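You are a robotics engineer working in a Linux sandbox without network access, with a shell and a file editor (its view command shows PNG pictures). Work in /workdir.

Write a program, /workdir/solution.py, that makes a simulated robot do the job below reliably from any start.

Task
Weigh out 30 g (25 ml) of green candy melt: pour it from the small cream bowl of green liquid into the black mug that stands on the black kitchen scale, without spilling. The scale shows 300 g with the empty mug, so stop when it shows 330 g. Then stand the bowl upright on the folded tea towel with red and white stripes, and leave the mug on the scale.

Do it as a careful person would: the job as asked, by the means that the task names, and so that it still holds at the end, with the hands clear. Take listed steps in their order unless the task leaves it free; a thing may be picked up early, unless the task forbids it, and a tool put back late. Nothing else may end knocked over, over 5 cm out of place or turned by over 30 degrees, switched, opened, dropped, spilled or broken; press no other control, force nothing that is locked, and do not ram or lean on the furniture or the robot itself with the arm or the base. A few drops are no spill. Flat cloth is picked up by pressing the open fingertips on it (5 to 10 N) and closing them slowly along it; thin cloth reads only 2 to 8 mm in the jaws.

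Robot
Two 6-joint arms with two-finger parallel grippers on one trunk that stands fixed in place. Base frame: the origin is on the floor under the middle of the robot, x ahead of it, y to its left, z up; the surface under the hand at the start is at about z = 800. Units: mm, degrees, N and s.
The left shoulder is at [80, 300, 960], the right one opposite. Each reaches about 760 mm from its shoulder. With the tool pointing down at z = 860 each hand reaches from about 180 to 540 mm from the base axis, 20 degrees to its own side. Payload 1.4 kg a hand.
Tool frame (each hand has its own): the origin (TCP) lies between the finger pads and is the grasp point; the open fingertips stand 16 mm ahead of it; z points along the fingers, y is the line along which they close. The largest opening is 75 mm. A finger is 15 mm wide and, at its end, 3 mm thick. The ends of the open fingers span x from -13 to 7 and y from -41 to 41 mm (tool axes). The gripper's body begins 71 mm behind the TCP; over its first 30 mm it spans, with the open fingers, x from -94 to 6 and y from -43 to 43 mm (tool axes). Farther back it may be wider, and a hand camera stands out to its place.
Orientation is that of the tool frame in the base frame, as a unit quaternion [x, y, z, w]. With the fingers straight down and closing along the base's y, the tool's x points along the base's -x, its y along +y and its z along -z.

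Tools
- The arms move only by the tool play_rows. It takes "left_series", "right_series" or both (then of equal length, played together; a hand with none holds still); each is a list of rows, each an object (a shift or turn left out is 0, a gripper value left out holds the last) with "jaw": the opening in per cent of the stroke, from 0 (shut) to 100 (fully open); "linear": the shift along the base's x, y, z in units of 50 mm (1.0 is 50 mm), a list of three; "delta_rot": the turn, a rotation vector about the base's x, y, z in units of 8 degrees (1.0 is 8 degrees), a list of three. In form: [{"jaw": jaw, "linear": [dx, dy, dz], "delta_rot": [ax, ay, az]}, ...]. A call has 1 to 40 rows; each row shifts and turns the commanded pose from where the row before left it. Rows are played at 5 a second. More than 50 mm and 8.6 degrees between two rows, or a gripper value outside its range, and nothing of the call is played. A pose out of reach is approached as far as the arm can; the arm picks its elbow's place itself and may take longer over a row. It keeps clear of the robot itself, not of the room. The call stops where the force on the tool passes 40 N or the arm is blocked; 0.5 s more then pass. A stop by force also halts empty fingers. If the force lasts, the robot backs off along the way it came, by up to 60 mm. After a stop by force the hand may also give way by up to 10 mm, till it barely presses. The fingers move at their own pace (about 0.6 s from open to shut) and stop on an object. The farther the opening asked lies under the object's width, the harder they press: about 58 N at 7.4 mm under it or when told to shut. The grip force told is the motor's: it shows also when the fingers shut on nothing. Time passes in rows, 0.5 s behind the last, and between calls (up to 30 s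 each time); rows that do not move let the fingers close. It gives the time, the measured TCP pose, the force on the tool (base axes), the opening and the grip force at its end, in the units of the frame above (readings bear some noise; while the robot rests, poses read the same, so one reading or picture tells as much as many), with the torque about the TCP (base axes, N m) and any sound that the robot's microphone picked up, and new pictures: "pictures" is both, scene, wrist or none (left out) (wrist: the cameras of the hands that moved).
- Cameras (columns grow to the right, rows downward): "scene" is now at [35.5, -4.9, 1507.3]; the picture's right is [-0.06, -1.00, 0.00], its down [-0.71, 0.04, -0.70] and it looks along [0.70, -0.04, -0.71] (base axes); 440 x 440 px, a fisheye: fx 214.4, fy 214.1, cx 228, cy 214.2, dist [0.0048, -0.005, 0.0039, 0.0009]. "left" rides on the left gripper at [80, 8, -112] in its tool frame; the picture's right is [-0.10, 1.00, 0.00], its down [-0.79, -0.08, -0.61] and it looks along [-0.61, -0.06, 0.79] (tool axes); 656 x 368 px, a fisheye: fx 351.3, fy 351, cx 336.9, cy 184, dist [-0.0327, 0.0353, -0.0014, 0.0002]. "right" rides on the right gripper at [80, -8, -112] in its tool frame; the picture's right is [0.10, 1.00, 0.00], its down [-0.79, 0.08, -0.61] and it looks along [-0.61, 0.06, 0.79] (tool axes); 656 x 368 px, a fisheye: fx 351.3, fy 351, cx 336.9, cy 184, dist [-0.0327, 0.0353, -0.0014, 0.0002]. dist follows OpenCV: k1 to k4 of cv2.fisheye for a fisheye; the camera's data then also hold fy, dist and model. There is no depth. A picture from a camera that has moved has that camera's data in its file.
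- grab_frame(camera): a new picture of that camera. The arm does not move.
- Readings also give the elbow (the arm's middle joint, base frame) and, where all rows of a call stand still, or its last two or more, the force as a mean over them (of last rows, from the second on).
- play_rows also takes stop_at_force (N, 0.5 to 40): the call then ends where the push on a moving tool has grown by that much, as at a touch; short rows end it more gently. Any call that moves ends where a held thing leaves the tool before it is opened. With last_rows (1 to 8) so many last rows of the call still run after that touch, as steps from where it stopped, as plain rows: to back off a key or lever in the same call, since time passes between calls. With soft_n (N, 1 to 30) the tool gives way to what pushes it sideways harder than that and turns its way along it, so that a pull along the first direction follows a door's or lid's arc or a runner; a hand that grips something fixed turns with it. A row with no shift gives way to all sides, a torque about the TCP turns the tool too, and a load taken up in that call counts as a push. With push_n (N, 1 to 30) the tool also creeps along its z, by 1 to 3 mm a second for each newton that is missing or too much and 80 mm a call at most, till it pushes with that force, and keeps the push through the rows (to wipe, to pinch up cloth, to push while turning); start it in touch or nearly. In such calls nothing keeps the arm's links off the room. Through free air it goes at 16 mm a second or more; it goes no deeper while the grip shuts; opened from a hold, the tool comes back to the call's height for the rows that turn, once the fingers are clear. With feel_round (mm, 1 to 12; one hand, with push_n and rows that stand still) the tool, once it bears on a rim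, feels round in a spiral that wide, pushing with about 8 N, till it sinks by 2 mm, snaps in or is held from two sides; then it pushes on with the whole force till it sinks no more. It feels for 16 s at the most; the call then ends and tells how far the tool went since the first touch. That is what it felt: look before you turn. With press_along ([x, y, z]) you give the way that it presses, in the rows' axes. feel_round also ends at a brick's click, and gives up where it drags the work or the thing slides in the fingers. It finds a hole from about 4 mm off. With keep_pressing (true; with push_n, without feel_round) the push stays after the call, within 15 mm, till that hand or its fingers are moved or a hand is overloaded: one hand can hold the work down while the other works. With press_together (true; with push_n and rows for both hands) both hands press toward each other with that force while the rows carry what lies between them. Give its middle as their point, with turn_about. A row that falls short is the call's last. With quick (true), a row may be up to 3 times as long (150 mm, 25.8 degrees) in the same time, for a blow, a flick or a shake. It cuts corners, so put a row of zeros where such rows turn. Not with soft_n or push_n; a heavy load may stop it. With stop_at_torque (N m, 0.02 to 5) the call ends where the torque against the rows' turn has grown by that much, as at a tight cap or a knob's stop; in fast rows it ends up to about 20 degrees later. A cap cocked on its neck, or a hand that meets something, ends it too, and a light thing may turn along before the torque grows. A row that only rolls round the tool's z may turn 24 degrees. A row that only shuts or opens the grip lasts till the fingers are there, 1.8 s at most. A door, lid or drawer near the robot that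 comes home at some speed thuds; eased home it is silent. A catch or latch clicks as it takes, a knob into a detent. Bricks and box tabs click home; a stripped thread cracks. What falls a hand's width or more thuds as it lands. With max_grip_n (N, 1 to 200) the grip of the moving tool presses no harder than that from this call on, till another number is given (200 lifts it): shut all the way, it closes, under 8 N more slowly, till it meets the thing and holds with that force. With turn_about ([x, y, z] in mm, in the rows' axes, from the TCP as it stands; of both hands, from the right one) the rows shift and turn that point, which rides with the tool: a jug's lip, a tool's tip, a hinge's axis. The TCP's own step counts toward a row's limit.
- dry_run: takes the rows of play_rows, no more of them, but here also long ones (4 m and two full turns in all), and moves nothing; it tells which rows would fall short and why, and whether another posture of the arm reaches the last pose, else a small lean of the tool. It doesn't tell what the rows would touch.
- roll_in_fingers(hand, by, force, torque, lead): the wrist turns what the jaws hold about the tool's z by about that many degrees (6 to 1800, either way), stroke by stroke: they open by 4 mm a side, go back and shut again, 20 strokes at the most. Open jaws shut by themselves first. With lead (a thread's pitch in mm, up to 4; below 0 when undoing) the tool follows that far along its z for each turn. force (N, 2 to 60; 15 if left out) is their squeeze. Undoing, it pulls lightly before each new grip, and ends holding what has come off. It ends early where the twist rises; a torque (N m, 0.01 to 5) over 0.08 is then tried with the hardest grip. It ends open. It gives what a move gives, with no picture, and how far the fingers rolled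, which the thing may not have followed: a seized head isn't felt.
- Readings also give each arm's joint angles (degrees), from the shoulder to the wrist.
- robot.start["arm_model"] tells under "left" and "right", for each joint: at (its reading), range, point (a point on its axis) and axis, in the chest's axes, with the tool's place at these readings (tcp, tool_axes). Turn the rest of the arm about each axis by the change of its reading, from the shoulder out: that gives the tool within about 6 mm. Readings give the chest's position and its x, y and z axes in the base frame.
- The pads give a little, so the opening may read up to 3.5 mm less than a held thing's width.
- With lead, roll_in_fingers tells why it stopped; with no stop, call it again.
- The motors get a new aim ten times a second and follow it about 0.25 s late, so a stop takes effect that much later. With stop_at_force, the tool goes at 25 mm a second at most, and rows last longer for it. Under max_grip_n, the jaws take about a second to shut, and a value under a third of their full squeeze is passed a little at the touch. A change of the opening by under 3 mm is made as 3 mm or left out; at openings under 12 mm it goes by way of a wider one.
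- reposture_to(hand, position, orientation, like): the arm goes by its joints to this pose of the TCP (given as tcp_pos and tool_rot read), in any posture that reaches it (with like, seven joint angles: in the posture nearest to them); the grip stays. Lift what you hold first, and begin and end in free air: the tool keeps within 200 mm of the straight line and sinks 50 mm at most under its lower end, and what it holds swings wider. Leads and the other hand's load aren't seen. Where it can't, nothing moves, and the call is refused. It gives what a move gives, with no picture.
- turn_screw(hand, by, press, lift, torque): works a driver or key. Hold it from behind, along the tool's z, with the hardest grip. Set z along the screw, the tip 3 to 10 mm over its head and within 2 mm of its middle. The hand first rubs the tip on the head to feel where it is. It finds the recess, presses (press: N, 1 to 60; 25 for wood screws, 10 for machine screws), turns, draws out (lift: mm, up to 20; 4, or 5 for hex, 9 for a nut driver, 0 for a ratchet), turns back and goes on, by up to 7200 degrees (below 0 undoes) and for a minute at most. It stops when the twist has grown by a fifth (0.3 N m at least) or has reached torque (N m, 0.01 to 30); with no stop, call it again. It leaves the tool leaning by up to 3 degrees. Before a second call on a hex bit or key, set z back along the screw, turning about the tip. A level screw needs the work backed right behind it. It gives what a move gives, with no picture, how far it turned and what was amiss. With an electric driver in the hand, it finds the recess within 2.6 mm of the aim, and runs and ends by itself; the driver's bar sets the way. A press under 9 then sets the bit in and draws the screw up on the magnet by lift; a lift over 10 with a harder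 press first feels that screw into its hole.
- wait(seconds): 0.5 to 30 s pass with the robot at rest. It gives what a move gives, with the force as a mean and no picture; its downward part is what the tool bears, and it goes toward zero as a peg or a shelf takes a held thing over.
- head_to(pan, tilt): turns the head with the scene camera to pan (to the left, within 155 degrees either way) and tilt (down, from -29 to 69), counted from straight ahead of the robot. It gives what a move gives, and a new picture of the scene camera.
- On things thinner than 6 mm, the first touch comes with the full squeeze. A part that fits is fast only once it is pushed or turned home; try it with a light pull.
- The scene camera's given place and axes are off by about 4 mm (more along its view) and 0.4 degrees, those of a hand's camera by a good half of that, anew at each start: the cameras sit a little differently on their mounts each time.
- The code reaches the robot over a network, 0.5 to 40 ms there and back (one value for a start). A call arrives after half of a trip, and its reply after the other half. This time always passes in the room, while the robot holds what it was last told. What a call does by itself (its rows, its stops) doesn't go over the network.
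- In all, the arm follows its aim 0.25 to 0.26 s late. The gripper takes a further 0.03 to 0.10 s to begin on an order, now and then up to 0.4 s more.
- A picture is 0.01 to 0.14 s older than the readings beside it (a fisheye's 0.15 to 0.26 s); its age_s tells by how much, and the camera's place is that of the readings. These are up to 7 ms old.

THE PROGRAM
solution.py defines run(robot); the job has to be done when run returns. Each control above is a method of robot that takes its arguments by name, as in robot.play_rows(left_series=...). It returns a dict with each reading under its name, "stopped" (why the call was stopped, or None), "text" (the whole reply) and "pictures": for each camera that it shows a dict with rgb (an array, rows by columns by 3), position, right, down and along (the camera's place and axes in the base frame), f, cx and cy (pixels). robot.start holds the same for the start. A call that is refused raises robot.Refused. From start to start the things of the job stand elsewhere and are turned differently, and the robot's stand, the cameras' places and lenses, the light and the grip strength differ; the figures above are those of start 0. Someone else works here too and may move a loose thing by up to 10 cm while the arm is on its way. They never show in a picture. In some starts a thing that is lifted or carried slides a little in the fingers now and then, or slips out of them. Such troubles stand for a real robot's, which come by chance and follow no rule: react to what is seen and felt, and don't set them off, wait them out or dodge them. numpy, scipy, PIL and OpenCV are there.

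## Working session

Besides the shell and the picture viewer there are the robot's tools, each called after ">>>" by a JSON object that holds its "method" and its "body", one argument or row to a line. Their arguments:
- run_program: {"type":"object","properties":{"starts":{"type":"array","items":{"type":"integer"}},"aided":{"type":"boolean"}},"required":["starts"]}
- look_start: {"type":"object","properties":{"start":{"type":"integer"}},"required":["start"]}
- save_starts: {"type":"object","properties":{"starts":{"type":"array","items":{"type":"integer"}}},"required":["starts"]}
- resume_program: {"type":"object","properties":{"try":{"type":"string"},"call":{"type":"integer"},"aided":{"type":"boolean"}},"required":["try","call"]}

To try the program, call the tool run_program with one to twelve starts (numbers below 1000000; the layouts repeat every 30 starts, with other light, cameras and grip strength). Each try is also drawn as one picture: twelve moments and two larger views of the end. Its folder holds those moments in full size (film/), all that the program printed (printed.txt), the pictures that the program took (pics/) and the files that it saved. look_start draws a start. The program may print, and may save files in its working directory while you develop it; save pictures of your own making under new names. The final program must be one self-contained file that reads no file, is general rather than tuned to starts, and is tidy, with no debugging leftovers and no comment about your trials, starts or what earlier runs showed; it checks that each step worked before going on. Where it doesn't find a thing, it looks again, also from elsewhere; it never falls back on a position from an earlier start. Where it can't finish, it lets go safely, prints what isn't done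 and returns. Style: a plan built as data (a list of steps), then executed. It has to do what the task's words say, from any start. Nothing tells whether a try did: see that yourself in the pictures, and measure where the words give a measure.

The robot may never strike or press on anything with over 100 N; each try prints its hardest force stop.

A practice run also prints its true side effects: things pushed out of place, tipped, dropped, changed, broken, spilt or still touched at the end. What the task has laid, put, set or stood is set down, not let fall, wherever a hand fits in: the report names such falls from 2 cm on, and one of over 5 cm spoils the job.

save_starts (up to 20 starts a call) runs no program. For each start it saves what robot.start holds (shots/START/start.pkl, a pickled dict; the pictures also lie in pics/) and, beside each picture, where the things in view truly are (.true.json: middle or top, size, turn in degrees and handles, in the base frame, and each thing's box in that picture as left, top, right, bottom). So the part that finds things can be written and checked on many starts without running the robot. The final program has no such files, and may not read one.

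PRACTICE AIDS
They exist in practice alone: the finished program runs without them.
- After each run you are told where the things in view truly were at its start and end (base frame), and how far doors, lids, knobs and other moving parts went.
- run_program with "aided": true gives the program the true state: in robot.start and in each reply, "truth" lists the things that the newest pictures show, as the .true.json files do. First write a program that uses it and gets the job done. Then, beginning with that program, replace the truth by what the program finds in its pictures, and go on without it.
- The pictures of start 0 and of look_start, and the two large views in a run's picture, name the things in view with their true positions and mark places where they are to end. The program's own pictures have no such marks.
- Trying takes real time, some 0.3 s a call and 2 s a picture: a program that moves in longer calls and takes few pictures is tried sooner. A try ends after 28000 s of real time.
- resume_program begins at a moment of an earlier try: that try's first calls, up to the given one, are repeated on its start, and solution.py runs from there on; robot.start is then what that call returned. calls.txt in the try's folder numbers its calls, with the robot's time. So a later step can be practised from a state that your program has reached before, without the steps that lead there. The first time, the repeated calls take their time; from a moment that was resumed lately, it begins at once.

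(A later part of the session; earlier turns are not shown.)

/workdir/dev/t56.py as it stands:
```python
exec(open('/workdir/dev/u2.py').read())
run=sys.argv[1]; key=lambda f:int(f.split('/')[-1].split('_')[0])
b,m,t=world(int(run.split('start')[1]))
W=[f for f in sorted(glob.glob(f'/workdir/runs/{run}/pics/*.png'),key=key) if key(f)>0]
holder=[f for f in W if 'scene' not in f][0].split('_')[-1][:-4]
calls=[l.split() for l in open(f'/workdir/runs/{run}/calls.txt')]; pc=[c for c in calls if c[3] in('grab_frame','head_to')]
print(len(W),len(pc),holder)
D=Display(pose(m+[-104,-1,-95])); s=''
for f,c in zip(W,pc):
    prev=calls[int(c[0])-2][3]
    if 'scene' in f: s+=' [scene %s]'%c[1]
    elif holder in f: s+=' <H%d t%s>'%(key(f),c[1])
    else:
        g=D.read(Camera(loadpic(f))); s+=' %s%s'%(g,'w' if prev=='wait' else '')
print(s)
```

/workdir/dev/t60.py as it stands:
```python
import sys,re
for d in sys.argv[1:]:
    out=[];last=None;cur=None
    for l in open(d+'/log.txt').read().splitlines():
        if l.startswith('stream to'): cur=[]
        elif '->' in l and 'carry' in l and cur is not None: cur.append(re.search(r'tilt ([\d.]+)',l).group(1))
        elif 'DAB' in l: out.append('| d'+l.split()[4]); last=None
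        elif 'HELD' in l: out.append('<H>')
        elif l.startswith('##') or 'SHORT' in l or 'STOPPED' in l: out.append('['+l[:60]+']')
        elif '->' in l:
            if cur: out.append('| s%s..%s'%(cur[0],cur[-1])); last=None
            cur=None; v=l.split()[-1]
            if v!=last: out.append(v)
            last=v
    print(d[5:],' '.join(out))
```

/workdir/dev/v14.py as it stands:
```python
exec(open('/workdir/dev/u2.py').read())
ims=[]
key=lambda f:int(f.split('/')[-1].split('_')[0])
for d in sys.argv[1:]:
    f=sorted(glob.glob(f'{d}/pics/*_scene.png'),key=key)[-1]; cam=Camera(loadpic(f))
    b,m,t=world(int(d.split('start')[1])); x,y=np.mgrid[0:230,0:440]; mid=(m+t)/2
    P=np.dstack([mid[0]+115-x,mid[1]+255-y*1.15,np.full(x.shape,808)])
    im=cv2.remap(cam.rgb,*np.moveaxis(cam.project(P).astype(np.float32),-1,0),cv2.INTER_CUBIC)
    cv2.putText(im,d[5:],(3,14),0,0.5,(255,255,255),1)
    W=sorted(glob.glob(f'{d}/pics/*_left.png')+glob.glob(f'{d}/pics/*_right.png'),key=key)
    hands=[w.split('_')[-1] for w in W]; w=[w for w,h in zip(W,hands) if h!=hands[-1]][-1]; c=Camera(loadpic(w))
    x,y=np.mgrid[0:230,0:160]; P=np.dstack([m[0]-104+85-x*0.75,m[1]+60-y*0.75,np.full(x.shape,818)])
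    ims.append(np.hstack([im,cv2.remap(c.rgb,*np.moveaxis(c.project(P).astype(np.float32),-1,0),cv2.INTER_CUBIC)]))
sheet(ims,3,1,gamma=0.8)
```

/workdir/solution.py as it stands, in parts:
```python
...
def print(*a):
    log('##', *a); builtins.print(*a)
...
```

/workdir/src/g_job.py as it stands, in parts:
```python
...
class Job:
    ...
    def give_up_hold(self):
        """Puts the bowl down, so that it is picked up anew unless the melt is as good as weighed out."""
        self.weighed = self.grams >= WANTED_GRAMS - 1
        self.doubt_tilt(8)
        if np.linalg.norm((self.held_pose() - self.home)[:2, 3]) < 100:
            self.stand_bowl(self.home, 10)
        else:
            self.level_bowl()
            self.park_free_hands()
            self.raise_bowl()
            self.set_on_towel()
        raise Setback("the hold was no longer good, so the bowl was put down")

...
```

```bash
cd /workdir; python3 dev/t60.py runs/037_*
```

```text
037_start4044 <H> <H> <H> 300 | s8.0..30.8 322 <H> | s27.3..28.7 325 | s27.2..29.6 326 [## FAKE regrip] <H> [## Could not pour until the scale shows 330 g: the hold was ] <H> <H> <H> 327 | d18.5 327 | d19.4 327 | d20.3 327 | d21.2 327 | d22.1 327 | d23.0 327 | d23.9 327 | d24.8 327 | d25.7 327 | d26.6 327 | d27.5 327 | d28.4 327 | d29.3 327 | d30.2 327 | d31.1 327 | d32.0 327 | d32.9 327 | d33.8 327 | d34.7 327 | d35.6 328 | d36.0 329 | d36.4 329 | d37.3 331 <H> [## Done: the scale shows 331 g and the bowl stands on the to]
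037_start4060 <H> <H> <H> 300 | s8.0..24.9 320 | s23.4..27.4 325 | s25.9..29.2 327 [## FAKE regrip] <H> [## Could not pour until the scale shows 330 g: the hold was ] <H> <H> <H> | d18.1 327 | d19.0 327 <H> | d17.9 327 | d18.8 327 | d19.7 327 | d20.6 327 | d21.5 327 | d22.4 327 | d23.3 327 | d24.2 327 | d25.1 327 | d26.0 327 | d26.9 327 | d27.8 327 | d28.7 327 | d29.6 327 | d30.5 328 | d30.9 329 | d31.3 329 | d32.2 330 <H> [## Done: the scale shows 330 g and the bowl stands on the to]
037_start4085 <H> <H> <H> <H> 300 | s8.0..30.2 321 | s28.7..29.4 323 <H> <H> <H> [146 SHORT row 2 (row 2: the arm is stretched; short by 4.0 m] <H> <H> [## Could not pour until the scale shows 330 g: the hold was ] <H> <H> <H> <H> | s8.0..13.6 323 <H> | s10.1..31.6 326 [## FAKE regrip] <H> [## Could not pour until the scale shows 330 g: the hold was ] <H> <H> <H> <H> 327 | d20.5 327 | d21.4 327 | d22.3 327 <H> | d21.2 327 | d22.1 327 | d23.0 327 | d23.9 327 | d24.8 327 | d25.7 327 | d26.6 327 | d27.5 327 | d28.4 327 | d29.3 327 | d30.2 327 | d31.1 327 | d32.0 327 | d32.9 327 | d33.8 327 | d34.7 328 | d35.1 328 | d36.0 329 | d36.4 330 331 <H> [## Done: the scale shows 331 g and the bowl stands on the to]
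037_start4103 <H> <H> <H> <H> 300 | s8.0..8.0 300 <H> | s8.0..30.5 324 <H> | s27.0..34.0 327 [## FAKE regrip] <H> <H> [## Could not pour until the scale shows 330 g: the hold was ] <H> <H> <H> <H> | d22.9 327 | d23.8 327 | d24.7 327 <H> | d23.6 327 | d24.5 327 <H> | d19.4 327 | d20.3 327 | d21.2 327 | d22.1 327 | d23.0 327 | d23.9 327 | d24.8 327 | d25.7 327 | d26.6 327 | d27.5 327 | d28.4 327 | d29.3 327 | d30.2 327 | d31.1 327 | d32.0 327 | d32.9 327 | d33.8 327 | d34.7 328 | d35.1 329 <H> <H> [## Could not pour until the scale shows 330 g: the hold was ] [## Done: the scale shows 329 g and the bowl stands on the to]
```

```bash
cd /workdir; sed -i 's/self.doubt_tilt(8)/self.doubt_tilt(3)/' src/g_job.py; cp -r src dev/src_038; dev/build.sh; awk 'length>120' solution.py | grep -v '^[.+#-]' | wc -l; grep -n "FAKE\|pickle\|open(\|truth" solution.py; diff dev/solution_033.py solution.py
```

```text
1485 solution.py
0
706a707,710
>     def between(self, start, goal, speed, spin):
>         distance, angle = gap(start, goal)
>         return [blend(start, goal, s) for s in self.eased(max(distance / speed, angle / spin))]
> 
708,709c712,715
<         distance, angle = gap(self.aim, goal)
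<         self.play([blend(self.aim, goal, s) for s in self.eased(max(distance / speed, angle / spin))], jaws)
---
>         self.play(self.between(self.aim, goal, speed, spin), jaws)
> 
>     def there_and_back(self, goal):
>         self.play(self.between(self.aim, goal, 30, 12) + self.between(goal, self.aim, 60, 25))
996c1002,1003
< ROUNDS, PORTIONS = 8, 12
---
> DAB_GRAMS = 4
> ROUNDS, PORTIONS = 8, 40
1169c1176
<         self.flow_tilt = max(DRY_TILT, self.flow_tilt - 8)
---
>         self.doubt_tilt(3)
1234a1242,1245
>     def doubt_tilt(self, degrees):
>         """Expects the melt to run sooner than before, after a change in how the bowl is held or tipped."""
>         self.flow_tilt = max(DRY_TILT, self.flow_tilt - degrees)
> 
1245c1256,1257
<             self.pour_way, self.flow_tilt = way, max(DRY_TILT, self.flow_tilt - 4)
---
>             self.pour_way = way
>             self.doubt_tilt(4)
1290,1291c1302,1303
<     def stream(self, goal, most_tilt):
<         """Tips the bowl bit by bit until the scale is about to show the goal. Gives False if nothing runs at most_tilt.
---
>     def stream(self, goal):
>         """Tips the bowl bit by bit until the scale is about to show the goal. Gives False if nothing runs any more.
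1296c1308,1309
<         tilt, shown, counted, history, unread, push = self.flow_tilt, self.grams, self.grams, [], 0, 0
---
>         tilt = max(DRY_TILT, self.flow_tilt - 1.5)
>         shown, counted, history, unread, push = self.grams, self.grams, [], 0, 0
1319c1332
<                 if tilt >= most_tilt and flow == 0:
---
>                 if tilt >= FULL_TILT and flow == 0:
1321,1323c1334
<                 tilt = min(most_tilt, tilt + (1.5 if counted <= EMPTY_GRAMS else 0.7 if missing > 4 else 0.5))
<         if self.holder.fell_short:
<             self.bad_ways.append(self.pour_way)
---
>                 tilt = min(FULL_TILT, tilt + (1.5 if counted <= EMPTY_GRAMS else 0.7 if missing > 4 else 0.5))
1326c1337,1348
<     def stop_stream(self):
---
>     def dab(self, step):
>         """Tips the bowl a step farther than before and back at once. Gives False if it can be tipped no farther.
> 
>         Melt that is held back at the lip comes in a gush, which this cuts short sooner than a look at the scale could.
>         """
>         self.flow_tilt += step
>         self.holder.there_and_back(shifted(self.pour_pose(self.flow_tilt) @ self.grip, self.sag))
>         return self.flow_tilt < FULL_TILT
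> 
>     def stop_flow(self):
>         if self.holder.fell_short:
>             self.bad_ways.append(self.pour_way)
1328d1349
<         self.flow_tilt = max(DRY_TILT, self.flow_tilt - 1.5)
1332,1336c1353,1354
<         """Pours most of the melt, then tops up; after each portion it reads the resting scale.
< 
<         Melt that is held back at the lip comes in a gush, so the bowl is not tipped much farther for the last gram.
<         """
<         runs = True
---
>         """Pours most of the melt in a stream and the last grams in dabs; after each it reads the resting scale."""
>         runs, before = True, self.grams
1338c1356
<             missing = WANTED_GRAMS - self.grams
---
>             missing, gained, before = WANTED_GRAMS - self.grams, self.grams - before, self.grams
1340a1359,1360
>             if self.has_slid():
>                 self.doubt_tilt(2)
1345c1365
<                 runs = self.stream(goal, self.flow_tilt + 4 if missing == 1 else FULL_TILT)
---
>                 runs = self.stream(goal) if missing > DAB_GRAMS else self.dab(0.4 if gained > 0 else 0.9)
1347c1367
<                 self.stop_stream()
---
>                 self.stop_flow()
```

>>> {"method": "run_program", "body": {
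  "starts": [5010,5012,5015,5017,5020,5023,5025,5028,5031,5034,5036,5039]
}}

```text
start 5010: the program ran to its end; ended at 277 s after 253 calls; force stops 0; side effects: none; picture: runs/038_start5010/film.png
truly, at the start (base frame, mm): small bowl middle [723.0, 9.0, 820.0], turned -175.0 degrees; mug middle [403.0, -168.0, 865.0], turned -90.0 degrees; folded tea towel middle [365.0, 89.0, 808.0], turned -110.0 degrees; right eye of the bomb middle [424.0, 393.0, 866.0], turned -136.0 degrees; left eye of the bomb middle [422.0, 411.0, 866.0], turned -99.0 degrees; chocolate bomb with eyes middle [426.0, 403.0, 833.0], turned -110.0 degrees; paper case of the bomb with eyes middle [425.0, 400.0, 814.0], turned -90.0 degrees; food brush middle [315.0, 400.0, 803.0], turned -90.0 degrees; kitchen scale tare button middle [299.0, -205.0, 819.0], slid to -0.0 (shut 0.0, open 2.0); kitchen scale middle [385.0, -150.0, 809.0], turned -90.0 degrees; round piping nozzle middle [522.0, -394.0, 814.0], turned -4.0 degrees; round-tip piping bag middle [519.0, -488.0, 820.0]; grass piping nozzle middle [601.0, -394.0, 814.0], turned -177.0 degrees; skeleton hand ornament middle [648.0, 218.0, 821.0], turned -90.0 degrees; grass-tip piping bag middle [602.0, -488.0, 821.0]; short flameless candle middle [698.0, -188.0, 875.0], turned -50.0 degrees
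truly, at the end (base frame, mm): small bowl middle [365.0, 79.0, 836.0], turned 179.0 degrees; mug middle [403.0, -168.0, 865.0], turned -90.0 degrees; folded tea towel middle [365.0, 89.0, 808.0], turned -110.0 degrees; food brush middle [315.0, 400.0, 803.0], turned -90.0 degrees; chocolate bomb with eyes middle [426.0, 403.0, 833.0], turned -110.0 degrees; paper case of the bomb with eyes middle [425.0, 400.0, 814.0], turned -90.0 degrees; kitchen scale tare button middle [299.0, -205.0, 819.0], slid to -0.0 (shut 0.0, open 2.0); round piping nozzle middle [522.0, -394.0, 814.0], turned -4.0 degrees; round-tip piping bag middle [519.0, -488.0, 820.0]; kitchen scale middle [385.0, -150.0, 809.0], turned -90.0 degrees; grass piping nozzle middle [601.0, -394.0, 814.0], turned -177.0 degrees; grass-tip piping bag middle [602.0, -488.0, 821.0]; candle remote middle [580.0, 570.0, 807.0], turned -90.0 degrees; remote on button middle [601.0, 570.0, 815.0], slid to -0.0 (shut 0.0, open 2.0); skeleton hand ornament middle [648.0, 218.0, 821.0], turned -90.0 degrees
truly, parts that move: kitchen scale tare button slides from 0 (shut) to 2 (open) mm: -0 at the start, -0 to -0 on the way, -0 at the end; remote off button slides from 0 (shut) to 2 (open) mm: -0 at the start, -0 to -0 on the way, -0 at the end; remote on button slides from 0 (shut) to 2 (open) mm: -0 at the start, -0 to -0 on the way, -0 at the end
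Done: the scale shows 330 g and the bowl stands on the towel.

start 5012: the program ran to its end; ended at 222 s after 210 calls; force stops 0; side effects: none; picture: runs/038_start5012/film.png
truly, at the start (base frame, mm): small bowl middle [650.0, -77.0, 820.0], turned 27.0 degrees; mug middle [353.0, -268.0, 865.0], turned -90.0 degrees; folded tea towel middle [300.0, 51.0, 808.0], turned 122.0 degrees; right eye of the bomb middle [374.0, 293.0, 866.0], turned -136.0 degrees; left eye of the bomb middle [372.0, 311.0, 866.0], turned -99.0 degrees; chocolate bomb with eyes middle [376.0, 303.0, 833.0], turned -110.0 degrees; paper case of the bomb with eyes middle [375.0, 300.0, 814.0], turned -90.0 degrees; short flameless candle middle [648.0, -288.0, 875.0], turned -50.0 degrees; food brush middle [265.0, 300.0, 803.0], turned -90.0 degrees; kitchen scale middle [335.0, -250.0, 809.0], turned -90.0 degrees; round piping nozzle middle [472.0, -494.0, 814.0], turned -4.0 degrees; grass piping nozzle middle [551.0, -494.0, 814.0], turned -177.0 degrees; remote off button middle [516.0, 470.0, 815.0], slid to -0.0 (shut 0.0, open 2.0); candle remote middle [530.0, 470.0, 807.0], turned -90.0 degrees; remote on button middle [551.0, 470.0, 815.0], slid to -0.0 (shut 0.0, open 2.0); candy eye middle [631.0, -498.0, 806.0], turned 40.0 degrees
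truly, at the end (base frame, mm): small bowl middle [308.0, 58.0, 836.0], turned 71.0 degrees; mug middle [353.0, -268.0, 865.0], turned -90.0 degrees; folded tea towel middle [300.0, 51.0, 808.0], turned 122.0 degrees; chocolate bomb with eyes middle [376.0, 303.0, 833.0], turned -110.0 degrees; kitchen scale tare button middle [249.0, -305.0, 819.0], slid to -0.0 (shut 0.0, open 2.0); paper case of the bomb with eyes middle [375.0, 300.0, 814.0], turned -90.0 degrees; food brush middle [265.0, 300.0, 803.0], turned -90.0 degrees; kitchen scale middle [335.0, -250.0, 809.0], turned -90.0 degrees; round piping nozzle middle [472.0, -494.0, 814.0], turned -4.0 degrees; candle remote middle [530.0, 470.0, 807.0], turned -90.0 degrees; round-tip piping bag middle [469.0, -588.0, 820.0]; grass piping nozzle middle [551.0, -494.0, 814.0], turned -177.0 degrees; sponge middle [495.0, 620.0, 816.0]; grass-tip piping bag middle [552.0, -588.0, 821.0]; soiled paper case middle [610.0, 525.0, 814.0], turned -50.0 degrees; short flameless candle middle [648.0, -288.0, 875.0], turned -50.0 degrees
truly, parts that move: remote off button slides from 0 (shut) to 2 (open) mm: -0 at the start, -0 to -0 on the way, -0 at the end; remote on button slides from 0 (shut) to 2 (open) mm: -0 at the start, -0 to -0 on the way, -0 at the end; kitchen scale tare button slides from 0 (shut) to 2 (open) mm: -0 at the start, -0 to -0 on the way, -0 at the end; dial turns from 0 (shut) to 355 (open) degrees: 0 at the start, 0 to 0 on the way, 0 at the end
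Done: the scale shows 330 g and the bowl stands on the towel.

start 5015: the program ran to its end; ended at 223 s after 185 calls; force stops 0; side effects: none; picture: runs/038_start5015/film.png
truly, at the start (base frame, mm): small bowl middle [646.0, -113.0, 820.0], turned -124.0 degrees; mug middle [453.0, -218.0, 865.0], turned -90.0 degrees; folded tea towel middle [380.0, 43.0, 808.0], turned -104.0 degrees; right eye of the bomb middle [474.0, 343.0, 866.0], turned -136.0 degrees; kitchen scale tare button middle [349.0, -255.0, 819.0], slid to -0.0 (shut 0.0, open 2.0); food brush middle [365.0, 350.0, 803.0], turned -90.0 degrees; chocolate bomb with eyes middle [476.0, 353.0, 833.0], turned -110.0 degrees; paper case of the bomb with eyes middle [475.0, 350.0, 814.0], turned -90.0 degrees; kitchen scale middle [435.0, -200.0, 809.0], turned -90.0 degrees; round piping nozzle middle [572.0, -444.0, 814.0], turned -4.0 degrees; round-tip piping bag middle [569.0, -538.0, 820.0]; grass piping nozzle middle [651.0, -444.0, 814.0], turned -177.0 degrees; remote off button middle [616.0, 520.0, 815.0], slid to -0.0 (shut 0.0, open 2.0); candle remote middle [630.0, 520.0, 807.0], turned -90.0 degrees; skeleton hand ornament middle [698.0, 168.0, 821.0], turned -90.0 degrees; remote on button middle [651.0, 520.0, 815.0], slid to -0.0 (shut 0.0, open 2.0)
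truly, at the end (base frame, mm): small bowl middle [387.0, 42.0, 836.0], turned -72.0 degrees; mug middle [453.0, -218.0, 865.0], turned -90.0 degrees; folded tea towel middle [380.0, 43.0, 808.0], turned -104.0 degrees; food brush middle [365.0, 350.0, 803.0], turned -90.0 degrees; kitchen scale tare button middle [349.0, -255.0, 819.0], slid to -0.0 (shut 0.0, open 2.0); chocolate bomb with eyes middle [476.0, 353.0, 833.0], turned -110.0 degrees; paper case of the bomb with eyes middle [475.0, 350.0, 814.0], turned -90.0 degrees; kitchen scale middle [435.0, -200.0, 809.0], turned -90.0 degrees; round piping nozzle middle [572.0, -444.0, 814.0], turned -4.0 degrees; round-tip piping bag middle [569.0, -538.0, 820.0]; grass piping nozzle middle [651.0, -444.0, 814.0], turned -177.0 degrees; candle remote middle [630.0, 520.0, 807.0], turned -90.0 degrees; grass-tip piping bag middle [652.0, -538.0, 821.0]; sponge middle [595.0, 670.0, 816.0]
truly, parts that move: kitchen scale tare button slides from 0 (shut) to 2 (open) mm: -0 at the start, -0 to -0 on the way, -0 at the end; remote off button slides from 0 (shut) to 2 (open) mm: -0 at the start, -0 to -0 on the way, -0 at the end; remote on button slides from 0 (shut) to 2 (open) mm: -0 at the start, -0 to -0 on the way, -0 at the end
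Done: the scale shows 331 g and the bowl stands on the towel.

start 5017: the program ran to its end; ended at 249 s after 211 calls; force stops 0; side effects: none; picture: runs/038_start5017/film.png
truly, at the start (base frame, mm): small bowl middle [765.0, 131.0, 820.0], turned -80.0 degrees; mug middle [453.0, -68.0, 865.0], turned -90.0 degrees; folded tea towel middle [429.0, 288.0, 808.0], turned 16.0 degrees; round piping nozzle middle [572.0, -294.0, 814.0], turned -4.0 degrees; round-tip piping bag middle [569.0, -388.0, 820.0]; right eye of the bomb middle [474.0, 493.0, 866.0], turned -136.0 degrees; food brush middle [365.0, 500.0, 803.0], turned -90.0 degrees; kitchen scale tare button middle [349.0, -105.0, 819.0], slid to -0.0 (shut 0.0, open 2.0); chocolate bomb with eyes middle [476.0, 503.0, 833.0], turned -110.0 degrees; left eye of the bomb middle [472.0, 511.0, 866.0], turned -99.0 degrees; paper case of the bomb with eyes middle [475.0, 500.0, 814.0], turned -90.0 degrees; kitchen scale middle [435.0, -50.0, 809.0], turned -90.0 degrees; grass piping nozzle middle [651.0, -294.0, 814.0], turned -177.0 degrees; grass-tip piping bag middle [652.0, -388.0, 821.0]; skeleton hand ornament middle [698.0, 318.0, 821.0], turned -90.0 degrees; eye dish middle [755.0, -310.0, 807.0], turned -90.0 degrees
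truly, at the end (base frame, mm): small bowl middle [420.0, 280.0, 836.0], turned -113.0 degrees; mug middle [453.0, -68.0, 865.0], turned -90.0 degrees; folded tea towel middle [429.0, 288.0, 808.0], turned 16.0 degrees; food brush middle [365.0, 500.0, 803.0], turned -90.0 degrees; chocolate bomb with eyes middle [476.0, 503.0, 833.0], turned -110.0 degrees; paper case of the bomb with eyes middle [475.0, 500.0, 814.0], turned -90.0 degrees; round-tip piping bag middle [569.0, -388.0, 820.0]; round piping nozzle middle [572.0, -294.0, 814.0], turned -4.0 degrees; kitchen scale tare button middle [349.0, -105.0, 819.0], slid to -0.0 (shut 0.0, open 2.0); grass-tip piping bag middle [652.0, -388.0, 821.0]; grass piping nozzle middle [651.0, -294.0, 814.0], turned -177.0 degrees; kitchen scale middle [435.0, -50.0, 809.0], turned -90.0 degrees; teaspoon middle [630.0, -570.0, 807.0], turned 0.0 degrees; skeleton hand ornament middle [698.0, 318.0, 821.0], turned -90.0 degrees
truly, parts that move: kitchen scale tare button slides from 0 (shut) to 2 (open) mm: -0 at the start, -0 to -0 on the way, -0 at the end
Done: the scale shows 331 g and the bowl stands on the towel.

start 5020: the program ran to its end; ended at 240 s after 201 calls; force stops 0; side effects: none; picture: runs/038_start5020/film.png
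truly, at the start (base frame, mm): small bowl middle [674.0, -85.0, 820.0], turned -93.0 degrees; mug middle [353.0, -268.0, 865.0], turned -90.0 degrees; folded tea towel middle [280.0, 33.0, 808.0], turned 66.0 degrees; right eye of the bomb middle [374.0, 293.0, 866.0], turned -136.0 degrees; left eye of the bomb middle [372.0, 311.0, 866.0], turned -99.0 degrees; chocolate bomb with eyes middle [376.0, 303.0, 833.0], turned -110.0 degrees; paper case of the bomb with eyes middle [375.0, 300.0, 814.0], turned -90.0 degrees; short flameless candle middle [648.0, -288.0, 875.0], turned -50.0 degrees; food brush middle [265.0, 300.0, 803.0], turned -90.0 degrees; kitchen scale middle [335.0, -250.0, 809.0], turned -90.0 degrees; round piping nozzle middle [472.0, -494.0, 814.0], turned -4.0 degrees; grass piping nozzle middle [551.0, -494.0, 814.0], turned -177.0 degrees; remote off button middle [516.0, 470.0, 815.0], slid to -0.0 (shut 0.0, open 2.0); candle remote middle [530.0, 470.0, 807.0], turned -90.0 degrees; remote on button middle [551.0, 470.0, 815.0], slid to -0.0 (shut 0.0, open 2.0); candy eye middle [631.0, -498.0, 806.0], turned 40.0 degrees
truly, at the end (base frame, mm): small bowl middle [283.0, 37.0, 836.0], turned -54.0 degrees; mug middle [353.0, -268.0, 865.0], turned -90.0 degrees; folded tea towel middle [280.0, 33.0, 808.0], turned 66.0 degrees; left eye of the bomb middle [372.0, 311.0, 866.0], turned -99.0 degrees; right eye of the bomb middle [374.0, 293.0, 866.0], turned -136.0 degrees; chocolate bomb with eyes middle [376.0, 303.0, 833.0], turned -110.0 degrees; kitchen scale tare button middle [249.0, -305.0, 819.0], slid to -0.0 (shut 0.0, open 2.0); paper case of the bomb with eyes middle [375.0, 300.0, 814.0], turned -90.0 degrees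; food brush middle [265.0, 300.0, 803.0], turned -90.0 degrees; kitchen scale middle [335.0, -250.0, 809.0], turned -90.0 degrees; round piping nozzle middle [472.0, -494.0, 814.0], turned -4.0 degrees; remote off button middle [516.0, 470.0, 815.0], slid to -0.0 (shut 0.0, open 2.0); candle remote middle [530.0, 470.0, 807.0], turned -90.0 degrees; round-tip piping bag middle [469.0, -588.0, 820.0]; remote on button middle [551.0, 470.0, 815.0], slid to -0.0 (shut 0.0, open 2.0); grass piping nozzle middle [551.0, -494.0, 814.0], turned -177.0 degrees
truly, parts that move: remote off button slides from 0 (shut) to 2 (open) mm: -0 at the start, -0 to -0 on the way, -0 at the end; remote on button slides from 0 (shut) to 2 (open) mm: -0 at the start, -0 to -0 on the way, -0 at the end; kitchen scale tare button slides from 0 (shut) to 2 (open) mm: -0 at the start, -0 to -0 on the way, -0 at the end
Done: the scale shows 330 g and the bowl stands on the towel.

start 5023: the program ran to its end; ended at 252 s after 218 calls; force stops 0; side effects: none; picture: runs/038_start5023/film.png
truly, at the start (base frame, mm): small bowl middle [691.0, 8.0, 820.0], turned 11.0 degrees; mug middle [503.0, -118.0, 865.0], turned -90.0 degrees; folded tea towel middle [435.0, 210.0, 808.0], turned -20.0 degrees; kitchen scale tare button middle [399.0, -155.0, 819.0], slid to -0.0 (shut 0.0, open 2.0); food brush middle [415.0, 450.0, 803.0], turned -90.0 degrees; left eye of the bomb middle [522.0, 461.0, 866.0], turned -99.0 degrees; chocolate bomb with eyes middle [526.0, 453.0, 833.0], turned -110.0 degrees; paper case of the bomb with eyes middle [525.0, 450.0, 814.0], turned -90.0 degrees; kitchen scale middle [485.0, -100.0, 809.0], turned -90.0 degrees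; round piping nozzle middle [622.0, -344.0, 814.0], turned -4.0 degrees; round-tip piping bag middle [619.0, -438.0, 820.0]; grass piping nozzle middle [701.0, -344.0, 814.0], turned -177.0 degrees; grass-tip piping bag middle [702.0, -438.0, 821.0]; skeleton hand ornament middle [748.0, 268.0, 821.0], turned -90.0 degrees; eye dish middle [805.0, -360.0, 807.0], turned -90.0 degrees; remote off button middle [666.0, 620.0, 815.0], slid to -0.0 (shut 0.0, open 2.0)
truly, at the end (base frame, mm): small bowl middle [434.0, 206.0, 836.0], turned 35.0 degrees; mug middle [503.0, -118.0, 865.0], turned -90.0 degrees; folded tea towel middle [435.0, 210.0, 808.0], turned -20.0 degrees; chocolate bomb with eyes middle [526.0, 453.0, 833.0], turned -110.0 degrees; paper case of the bomb with eyes middle [525.0, 450.0, 814.0], turned -90.0 degrees; kitchen scale tare button middle [399.0, -155.0, 819.0], slid to -0.0 (shut 0.0, open 2.0); round-tip piping bag middle [619.0, -438.0, 820.0]; round piping nozzle middle [622.0, -344.0, 814.0], turned -4.0 degrees; kitchen scale middle [485.0, -100.0, 809.0], turned -90.0 degrees; grass-tip piping bag middle [702.0, -438.0, 821.0]; grass piping nozzle middle [701.0, -344.0, 814.0], turned -177.0 degrees
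truly, parts that move: kitchen scale tare button slides from 0 (shut) to 2 (open) mm: -0 at the start, -0 to -0 on the way, -0 at the end; remote off button slides from 0 (shut) to 2 (open) mm: -0 at the start, -0 to -0 on the way, -0 at the end
Done: the scale shows 330 g and the bowl stands on the towel.

start 5025: the program ran to its end; ended at 403 s after 331 calls; force stops 0; side effects: none; picture: runs/038_start5025/film.png
truly, at the start (base frame, mm): small bowl middle [587.0, -118.0, 820.0], turned -172.0 degrees; mug middle [353.0, -218.0, 865.0], turned -90.0 degrees; folded tea towel middle [311.0, 70.0, 808.0], turned 163.0 degrees; right eye of the bomb middle [374.0, 343.0, 866.0], turned -136.0 degrees; left eye of the bomb middle [372.0, 361.0, 866.0], turned -99.0 degrees; chocolate bomb with eyes middle [376.0, 353.0, 833.0], turned -110.0 degrees; paper case of the bomb with eyes middle [375.0, 350.0, 814.0], turned -90.0 degrees; kitchen scale middle [335.0, -200.0, 809.0], turned -90.0 degrees; food brush middle [265.0, 350.0, 803.0], turned -90.0 degrees; kitchen scale tare button middle [249.0, -255.0, 819.0], slid to -0.0 (shut 0.0, open 2.0); round piping nozzle middle [472.0, -444.0, 814.0], turned -4.0 degrees; grass piping nozzle middle [551.0, -444.0, 814.0], turned -177.0 degrees; skeleton hand ornament middle [598.0, 168.0, 821.0], turned -90.0 degrees; short flameless candle middle [648.0, -238.0, 875.0], turned -50.0 degrees; round-tip piping bag middle [469.0, -538.0, 820.0]; remote off button middle [516.0, 520.0, 815.0], slid to -0.0 (shut 0.0, open 2.0)
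truly, at the end (base frame, mm): small bowl middle [317.0, 69.0, 836.0], turned -179.0 degrees; mug middle [353.0, -218.0, 865.0], turned -90.0 degrees; folded tea towel middle [311.0, 70.0, 808.0], turned 163.0 degrees; left eye of the bomb middle [372.0, 361.0, 866.0], turned -99.0 degrees; right eye of the bomb middle [374.0, 343.0, 866.0], turned -136.0 degrees; chocolate bomb with eyes middle [376.0, 353.0, 833.0], turned -110.0 degrees; paper case of the bomb with eyes middle [375.0, 350.0, 814.0], turned -90.0 degrees; food brush middle [265.0, 350.0, 803.0], turned -90.0 degrees; kitchen scale tare button middle [249.0, -255.0, 819.0], slid to -0.0 (shut 0.0, open 2.0); round piping nozzle middle [472.0, -444.0, 814.0], turned -4.0 degrees; kitchen scale middle [335.0, -200.0, 809.0], turned -90.0 degrees; round-tip piping bag middle [469.0, -538.0, 820.0]; remote off button middle [516.0, 520.0, 815.0], slid to -0.0 (shut 0.0, open 2.0); grass piping nozzle middle [551.0, -444.0, 814.0], turned -177.0 degrees; candle remote middle [530.0, 520.0, 807.0], turned -90.0 degrees; remote on button middle [551.0, 520.0, 815.0], slid to -0.0 (shut 0.0, open 2.0)
truly, parts that move: kitchen scale tare button slides from 0 (shut) to 2 (open) mm: -0 at the start, -0 to -0 on the way, -0 at the end; remote off button slides from 0 (shut) to 2 (open) mm: -0 at the start, -0 to -0 on the way, -0 at the end; remote on button slides from 0 (shut) to 2 (open) mm: -0 at the start, -0 to -0 on the way, -0 at the end
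Could not pour until the scale shows 330 g: the hold was no longer good, so the bowl was put down.
Done: the scale shows 330 g and the bowl stands on the towel.

start 5028: the program ran to its end; ended at 222 s after 200 calls; force stops 0; side effects: none; picture: runs/038_start5028/film.png
truly, at the start (base frame, mm): small bowl middle [681.0, -119.0, 820.0], turned 178.0 degrees; mug middle [453.0, -218.0, 865.0], turned -90.0 degrees; folded tea towel middle [423.0, 101.0, 808.0], turned -93.0 degrees; right eye of the bomb middle [474.0, 343.0, 866.0], turned -136.0 degrees; kitchen scale tare button middle [349.0, -255.0, 819.0], slid to -0.0 (shut 0.0, open 2.0); food brush middle [365.0, 350.0, 803.0], turned -90.0 degrees; chocolate bomb with eyes middle [476.0, 353.0, 833.0], turned -110.0 degrees; paper case of the bomb with eyes middle [475.0, 350.0, 814.0], turned -90.0 degrees; kitchen scale middle [435.0, -200.0, 809.0], turned -90.0 degrees; round piping nozzle middle [572.0, -444.0, 814.0], turned -4.0 degrees; round-tip piping bag middle [569.0, -538.0, 820.0]; grass piping nozzle middle [651.0, -444.0, 814.0], turned -177.0 degrees; remote off button middle [616.0, 520.0, 815.0], slid to -0.0 (shut 0.0, open 2.0); candle remote middle [630.0, 520.0, 807.0], turned -90.0 degrees; skeleton hand ornament middle [698.0, 168.0, 821.0], turned -90.0 degrees; remote on button middle [651.0, 520.0, 815.0], slid to -0.0 (shut 0.0, open 2.0)
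truly, at the end (base frame, mm): small bowl middle [413.0, 111.0, 836.0], turned -138.0 degrees; mug middle [453.0, -218.0, 865.0], turned -90.0 degrees; folded tea towel middle [423.0, 101.0, 808.0], turned -93.0 degrees; food brush middle [365.0, 350.0, 803.0], turned -90.0 degrees; kitchen scale tare button middle [349.0, -255.0, 819.0], slid to -0.0 (shut 0.0, open 2.0); chocolate bomb with eyes middle [476.0, 353.0, 833.0], turned -110.0 degrees; paper case of the bomb with eyes middle [475.0, 350.0, 814.0], turned -90.0 degrees; kitchen scale middle [435.0, -200.0, 809.0], turned -90.0 degrees; round piping nozzle middle [572.0, -444.0, 814.0], turned -4.0 degrees; round-tip piping bag middle [569.0, -538.0, 820.0]; grass piping nozzle middle [651.0, -444.0, 814.0], turned -177.0 degrees; candle remote middle [630.0, 520.0, 807.0], turned -90.0 degrees; grass-tip piping bag middle [652.0, -538.0, 821.0]; sponge middle [595.0, 670.0, 816.0]
truly, parts that move: kitchen scale tare button slides from 0 (shut) to 2 (open) mm: -0 at the start, -0 to -0 on the way, -0 at the end; remote off button slides from 0 (shut) to 2 (open) mm: -0 at the start, -0 to -0 on the way, -0 at the end; remote on button slides from 0 (shut) to 2 (open) mm: -0 at the start, -0 to -0 on the way, -0 at the end
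Done: the scale shows 330 g and the bowl stands on the towel.

start 5031: the program ran to its end; ended at 197 s after 176 calls; force stops 0; side effects: none; picture: runs/038_start5031/film.png
truly, at the start (base frame, mm): small bowl middle [652.0, -64.0, 820.0], turned 2.0 degrees; mug middle [403.0, -168.0, 865.0], turned -90.0 degrees; folded tea towel middle [354.0, 189.0, 808.0], turned -116.0 degrees; right eye of the bomb middle [424.0, 393.0, 866.0], turned -136.0 degrees; left eye of the bomb middle [422.0, 411.0, 866.0], turned -99.0 degrees; chocolate bomb with eyes middle [426.0, 403.0, 833.0], turned -110.0 degrees; paper case of the bomb with eyes middle [425.0, 400.0, 814.0], turned -90.0 degrees; food brush middle [315.0, 400.0, 803.0], turned -90.0 degrees; kitchen scale tare button middle [299.0, -205.0, 819.0], slid to -0.0 (shut 0.0, open 2.0); kitchen scale middle [385.0, -150.0, 809.0], turned -90.0 degrees; round piping nozzle middle [522.0, -394.0, 814.0], turned -4.0 degrees; round-tip piping bag middle [519.0, -488.0, 820.0]; grass piping nozzle middle [601.0, -394.0, 814.0], turned -177.0 degrees; skeleton hand ornament middle [648.0, 218.0, 821.0], turned -90.0 degrees; grass-tip piping bag middle [602.0, -488.0, 821.0]; short flameless candle middle [698.0, -188.0, 875.0], turned -50.0 degrees
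truly, at the end (base frame, mm): small bowl middle [361.0, 187.0, 836.0], turned 2.0 degrees; mug middle [403.0, -168.0, 865.0], turned -90.0 degrees; folded tea towel middle [354.0, 189.0, 808.0], turned -116.0 degrees; left eye of the bomb middle [422.0, 411.0, 866.0], turned -99.0 degrees; right eye of the bomb middle [424.0, 393.0, 866.0], turned -136.0 degrees; food brush middle [315.0, 400.0, 803.0], turned -90.0 degrees; chocolate bomb with eyes middle [426.0, 403.0, 833.0], turned -110.0 degrees; paper case of the bomb with eyes middle [425.0, 400.0, 814.0], turned -90.0 degrees; kitchen scale tare button middle [299.0, -205.0, 819.0], slid to -0.0 (shut 0.0, open 2.0); round piping nozzle middle [522.0, -394.0, 814.0], turned -4.0 degrees; round-tip piping bag middle [519.0, -488.0, 820.0]; kitchen scale middle [385.0, -150.0, 809.0], turned -90.0 degrees; grass piping nozzle middle [601.0, -394.0, 814.0], turned -177.0 degrees; grass-tip piping bag middle [602.0, -488.0, 821.0]; remote off button middle [566.0, 570.0, 815.0], slid to -0.0 (shut 0.0, open 2.0); candle remote middle [580.0, 570.0, 807.0], turned -90.0 degrees
truly, parts that move: kitchen scale tare button slides from 0 (shut) to 2 (open) mm: -0 at the start, -0 to -0 on the way, -0 at the end; remote off button slides from 0 (shut) to 2 (open) mm: -0 at the start, -0 to -0 on the way, -0 at the end
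Done: the scale shows 330 g and the bowl stands on the towel.

start 5034: the program ran to its end; ended at 261 s after 231 calls; force stops 0; side effects: none; picture: runs/038_start5034/film.png
truly, at the start (base frame, mm): small bowl middle [707.0, 62.0, 820.0], turned 14.0 degrees; mug middle [403.0, -118.0, 865.0], turned -90.0 degrees; folded tea towel middle [334.0, 147.0, 808.0], turned -97.0 degrees; right eye of the bomb middle [424.0, 443.0, 866.0], turned -136.0 degrees; round piping nozzle middle [522.0, -344.0, 814.0], turned -4.0 degrees; chocolate bomb with eyes middle [426.0, 453.0, 833.0], turned -110.0 degrees; left eye of the bomb middle [422.0, 461.0, 866.0], turned -99.0 degrees; paper case of the bomb with eyes middle [425.0, 450.0, 814.0], turned -90.0 degrees; food brush middle [315.0, 450.0, 803.0], turned -90.0 degrees; kitchen scale tare button middle [299.0, -155.0, 819.0], slid to -0.0 (shut 0.0, open 2.0); round-tip piping bag middle [519.0, -438.0, 820.0]; kitchen scale middle [385.0, -100.0, 809.0], turned -90.0 degrees; grass piping nozzle middle [601.0, -344.0, 814.0], turned -177.0 degrees; grass-tip piping bag middle [602.0, -438.0, 821.0]; skeleton hand ornament middle [648.0, 268.0, 821.0], turned -90.0 degrees; candy eye middle [693.0, -379.0, 806.0], turned -100.0 degrees
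truly, at the end (base frame, mm): small bowl middle [339.0, 140.0, 836.0], turned -30.0 degrees; mug middle [403.0, -118.0, 865.0], turned -90.0 degrees; folded tea towel middle [334.0, 147.0, 808.0], turned -97.0 degrees; food brush middle [315.0, 450.0, 803.0], turned -90.0 degrees; chocolate bomb with eyes middle [426.0, 453.0, 833.0], turned -110.0 degrees; paper case of the bomb with eyes middle [425.0, 450.0, 814.0], turned -90.0 degrees; round-tip piping bag middle [519.0, -438.0, 820.0]; round piping nozzle middle [522.0, -344.0, 814.0], turned -4.0 degrees; kitchen scale tare button middle [299.0, -155.0, 819.0], slid to -0.0 (shut 0.0, open 2.0); grass-tip piping bag middle [602.0, -438.0, 821.0]; grass piping nozzle middle [601.0, -344.0, 814.0], turned -177.0 degrees; kitchen scale middle [385.0, -100.0, 809.0], turned -90.0 degrees; skeleton hand ornament middle [648.0, 268.0, 821.0], turned -90.0 degrees; teaspoon middle [580.0, -620.0, 807.0], turned 0.0 degrees
truly, parts that move: kitchen scale tare button slides from 0 (shut) to 2 (open) mm: -0 at the start, -0 to -0 on the way, -0 at the end; remote off button slides from 0 (shut) to 2 (open) mm: -0 at the start, -0 to -0 on the way, -0 at the end
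Done: the scale shows 330 g and the bowl stands on the towel.

start 5036: the program ran to its end; ended at 256 s after 216 calls; force stops 0; side effects: none; picture: runs/038_start5036/film.png
truly, at the start (base frame, mm): small bowl middle [595.0, 45.0, 820.0], turned -158.0 degrees; mug middle [403.0, -168.0, 865.0], turned -90.0 degrees; folded tea towel middle [320.0, 150.0, 808.0], turned -81.0 degrees; right eye of the bomb middle [424.0, 393.0, 866.0], turned -136.0 degrees; left eye of the bomb middle [422.0, 411.0, 866.0], turned -99.0 degrees; chocolate bomb with eyes middle [426.0, 403.0, 833.0], turned -110.0 degrees; paper case of the bomb with eyes middle [425.0, 400.0, 814.0], turned -90.0 degrees; food brush middle [315.0, 400.0, 803.0], turned -90.0 degrees; kitchen scale tare button middle [299.0, -205.0, 819.0], slid to -0.0 (shut 0.0, open 2.0); kitchen scale middle [385.0, -150.0, 809.0], turned -90.0 degrees; round piping nozzle middle [522.0, -394.0, 814.0], turned -4.0 degrees; round-tip piping bag middle [519.0, -488.0, 820.0]; grass piping nozzle middle [601.0, -394.0, 814.0], turned -177.0 degrees; skeleton hand ornament middle [648.0, 218.0, 821.0], turned -90.0 degrees; grass-tip piping bag middle [602.0, -488.0, 821.0]; short flameless candle middle [698.0, -188.0, 875.0], turned -50.0 degrees
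truly, at the end (base frame, mm): small bowl middle [326.0, 146.0, 836.0], turned -136.0 degrees; mug middle [403.0, -168.0, 865.0], turned -90.0 degrees; folded tea towel middle [320.0, 150.0, 808.0], turned -81.0 degrees; food brush middle [315.0, 400.0, 803.0], turned -90.0 degrees; chocolate bomb with eyes middle [426.0, 403.0, 833.0], turned -110.0 degrees; paper case of the bomb with eyes middle [425.0, 400.0, 814.0], turned -90.0 degrees; kitchen scale tare button middle [299.0, -205.0, 819.0], slid to -0.0 (shut 0.0, open 2.0); round piping nozzle middle [522.0, -394.0, 814.0], turned -4.0 degrees; round-tip piping bag middle [519.0, -488.0, 820.0]; kitchen scale middle [385.0, -150.0, 809.0], turned -90.0 degrees; grass piping nozzle middle [601.0, -394.0, 814.0], turned -177.0 degrees; grass-tip piping bag middle [602.0, -488.0, 821.0]; candle remote middle [580.0, 570.0, 807.0], turned -90.0 degrees; skeleton hand ornament middle [648.0, 218.0, 821.0], turned -90.0 degrees; eye dish middle [705.0, -410.0, 807.0], turned -90.0 degrees
truly, parts that move: kitchen scale tare button slides from 0 (shut) to 2 (open) mm: -0 at the start, -0 to -0 on the way, -0 at the end; remote off button slides from 0 (shut) to 2 (open) mm: -0 at the start, -0 to -0 on the way, -0 at the end
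Done: the scale shows 330 g and the bowl stands on the towel.

start 5039: the program ran to its end; ended at 230 s after 208 calls; force stops 0; side effects: none; picture: runs/038_start5039/film.png
truly, at the start (base frame, mm): small bowl middle [667.0, 72.0, 820.0], turned 94.0 degrees; mug middle [403.0, -168.0, 865.0], turned -90.0 degrees; folded tea towel middle [347.0, 60.0, 808.0], turned 172.0 degrees; right eye of the bomb middle [424.0, 393.0, 866.0], turned -136.0 degrees; left eye of the bomb middle [422.0, 411.0, 866.0], turned -99.0 degrees; chocolate bomb with eyes middle [426.0, 403.0, 833.0], turned -110.0 degrees; paper case of the bomb with eyes middle [425.0, 400.0, 814.0], turned -90.0 degrees; food brush middle [315.0, 400.0, 803.0], turned -90.0 degrees; kitchen scale tare button middle [299.0, -205.0, 819.0], slid to -0.0 (shut 0.0, open 2.0); kitchen scale middle [385.0, -150.0, 809.0], turned -90.0 degrees; round piping nozzle middle [522.0, -394.0, 814.0], turned -4.0 degrees; round-tip piping bag middle [519.0, -488.0, 820.0]; grass piping nozzle middle [601.0, -394.0, 814.0], turned -177.0 degrees; skeleton hand ornament middle [648.0, 218.0, 821.0], turned -90.0 degrees; grass-tip piping bag middle [602.0, -488.0, 821.0]; short flameless candle middle [698.0, -188.0, 875.0], turned -50.0 degrees
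truly, at the end (base frame, mm): small bowl middle [344.0, 61.0, 836.0], turned 72.0 degrees; mug middle [403.0, -168.0, 865.0], turned -90.0 degrees; folded tea towel middle [347.0, 60.0, 808.0], turned 172.0 degrees; food brush middle [315.0, 400.0, 803.0], turned -90.0 degrees; chocolate bomb with eyes middle [426.0, 403.0, 833.0], turned -110.0 degrees; paper case of the bomb with eyes middle [425.0, 400.0, 814.0], turned -90.0 degrees; kitchen scale tare button middle [299.0, -205.0, 819.0], slid to -0.0 (shut 0.0, open 2.0); round piping nozzle middle [522.0, -394.0, 814.0], turned -4.0 degrees; round-tip piping bag middle [519.0, -488.0, 820.0]; kitchen scale middle [385.0, -150.0, 809.0], turned -90.0 degrees; grass piping nozzle middle [601.0, -394.0, 814.0], turned -177.0 degrees; grass-tip piping bag middle [602.0, -488.0, 821.0]; candle remote middle [580.0, 570.0, 807.0], turned -90.0 degrees; skeleton hand ornament middle [648.0, 218.0, 821.0], turned -90.0 degrees; eye dish middle [705.0, -410.0, 807.0], turned -90.0 degrees
truly, parts that move: kitchen scale tare button slides from 0 (shut) to 2 (open) mm: -0 at the start, -0 to -0 on the way, -0 at the end; remote off button slides from 0 (shut) to 2 (open) mm: -0 at the start, -0 to -0 on the way, -0 at the end
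Done: the scale shows 331 g and the bowl stands on the towel.
```

```bash
cd /workdir; cp solution.py dev/solution_038.py; cmp solution.py runs/038_start5025/solution.py && echo same; python3 dev/v14.py runs/038_*; cp v/m.png v/end.png; python3 dev/t56.py 038_start5025; for d in runs/038_*; do python3 - $d <<'E'
import sys,glob
key=lambda f:int(f.split('/')[-1].split('_')[0])
W=[f for f in sorted(glob.glob(sys.argv[1]+'/pics/*.png'),key=key) if key(f)>0]
h=[f.split('_')[-1][0] for f in W]; print(sys.argv[1][5:],''.join(h))
E
done
```

```text
same
120 120 left
 [scene 11.5] <H12 t23.8> <H16 t28.9> <H20 t32.9> <H23 t35.1> <H27 t38.8> <H30 t43.1> <H38 t56.1> 300w 300w 300 300 300 300 300 300w 300w <H68 t87.3> 300 300 300 300 300 300 300 300 301 304 305 308 309 311 312 313 314 315 316 318 319 321 322 323 324 324 324 325 326 326 327 328 324w 324w 324w 324w <H156 t138.9> [scene 149.3] <H163 t150.4> [scene 159.9] [scene 182.7] Nonew Nonew Nonew Nonew Nonew Nonew Nonew Nonew Nonew <H223 t247.4> <H225 t249.1> Nonew <H230 t253.6> <H232 t254.4> <H234 t255.3> <H236 t256.2> <H238 t257.0> <H240 t257.9> <H242 t258.8> <H245 t259.6> <H247 t260.5> <H249 t261.4> <H251 t262.3> <H253 t263.1> <H255 t264.0> <H257 t264.9> <H259 t265.7> <H261 t266.6> <H263 t267.4> <H265 t268.3> <H267 t269.2> <H269 t270.1> <H271 t270.9> <H273 t271.8> <H275 t272.7> <H278 t273.5> <H280 t274.4> <H282 t275.3> <H284 t276.1> <H286 t277.0> <H288 t277.9> <H292 t284.6> <H294 t286.2> <H300 t295.9> <H302 t297.6> <H308 t307.2> <H310 t308.9> <H315 t318.7> <H317 t320.4> <H323 t330.0> <H325 t331.7> <H331 t341.6> <H333 t343.2> <H338 t352.9> <H340 t354.5> <H343 t359.1> <H346 t360.8> [scene 368.1] Nonew [scene 379.1] [scene 402.8]
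038_start5010 slllllllrrlrrrrrrrrrrrrrrrrrrrrrrrrrrrrrrrrrrrrrrrrrrrrrrlrrrrrrrrrrrrrrrrlrrrrrrlrrlrrrrsllsls
038_start5012 srrrrrrrlllllllllllllllllllllllllllllllllrllllllllllllllllllllllllllllllllllllsrss
038_start5015 srrrrrrrrllllllllllllllllllllllllllllllllllllllllllllllllllllllsrss
038_start5017 sllllllrrrrrrrrrrrrrrrrrrrrrrrrrrrrrrrrrrrrrrrrrrrrrrrrrrrrlrrrrrrrrrrrrrrslss
038_start5020 srrrrrrrrrllllllllllllllllllllllllllllllllllllllllllllllllllllllllllllsrss
038_start5023 sllllllrrrrrrrrrrrrrrrrrrrrrrrrrrrrrrrrrrrrlrrrrrrrrrrrrrrrrrrrrrrrrrrrrrrrrslss
038_start5025 slllllllrrrrrrrrrlrrrrrrrrrrrrrrrrrrrrrrrrrrrrrrrrrrrrlslssrrrrrrrrrllrlllllllllllllllllllllllllllllllllllllllllllllsrss
038_start5028 srrrrrrrlllllllllllllllllllllllllllllllllllllllllllllllllllllllllllllllsrss
038_start5031 sllllllllrrlrrrrrrrrrrrrrrrrrrrrrrrrrrrrrrrrrrrrrrrrrrrrrrrrrsllss
038_start5034 slllllllllllrrrrrrrrrrrrrrrrrrrrrrrrrrrrrrrrrrrrrrrrrrrrrrrrrrrrrrrrrrrrrrrlrrrrrrslss
038_start5036 srrrrrrrrrllllllllllllllllllllllllllllllllllllllllllllllllllllllllllllllllllsrss
038_start5039 sllllllllrrrrrrrrrrrrrrrrrrrrrrrrrrrrrrrrrrrrrrrrrrrrrrrrrrrrrrrrrrrrrlrrslss
```

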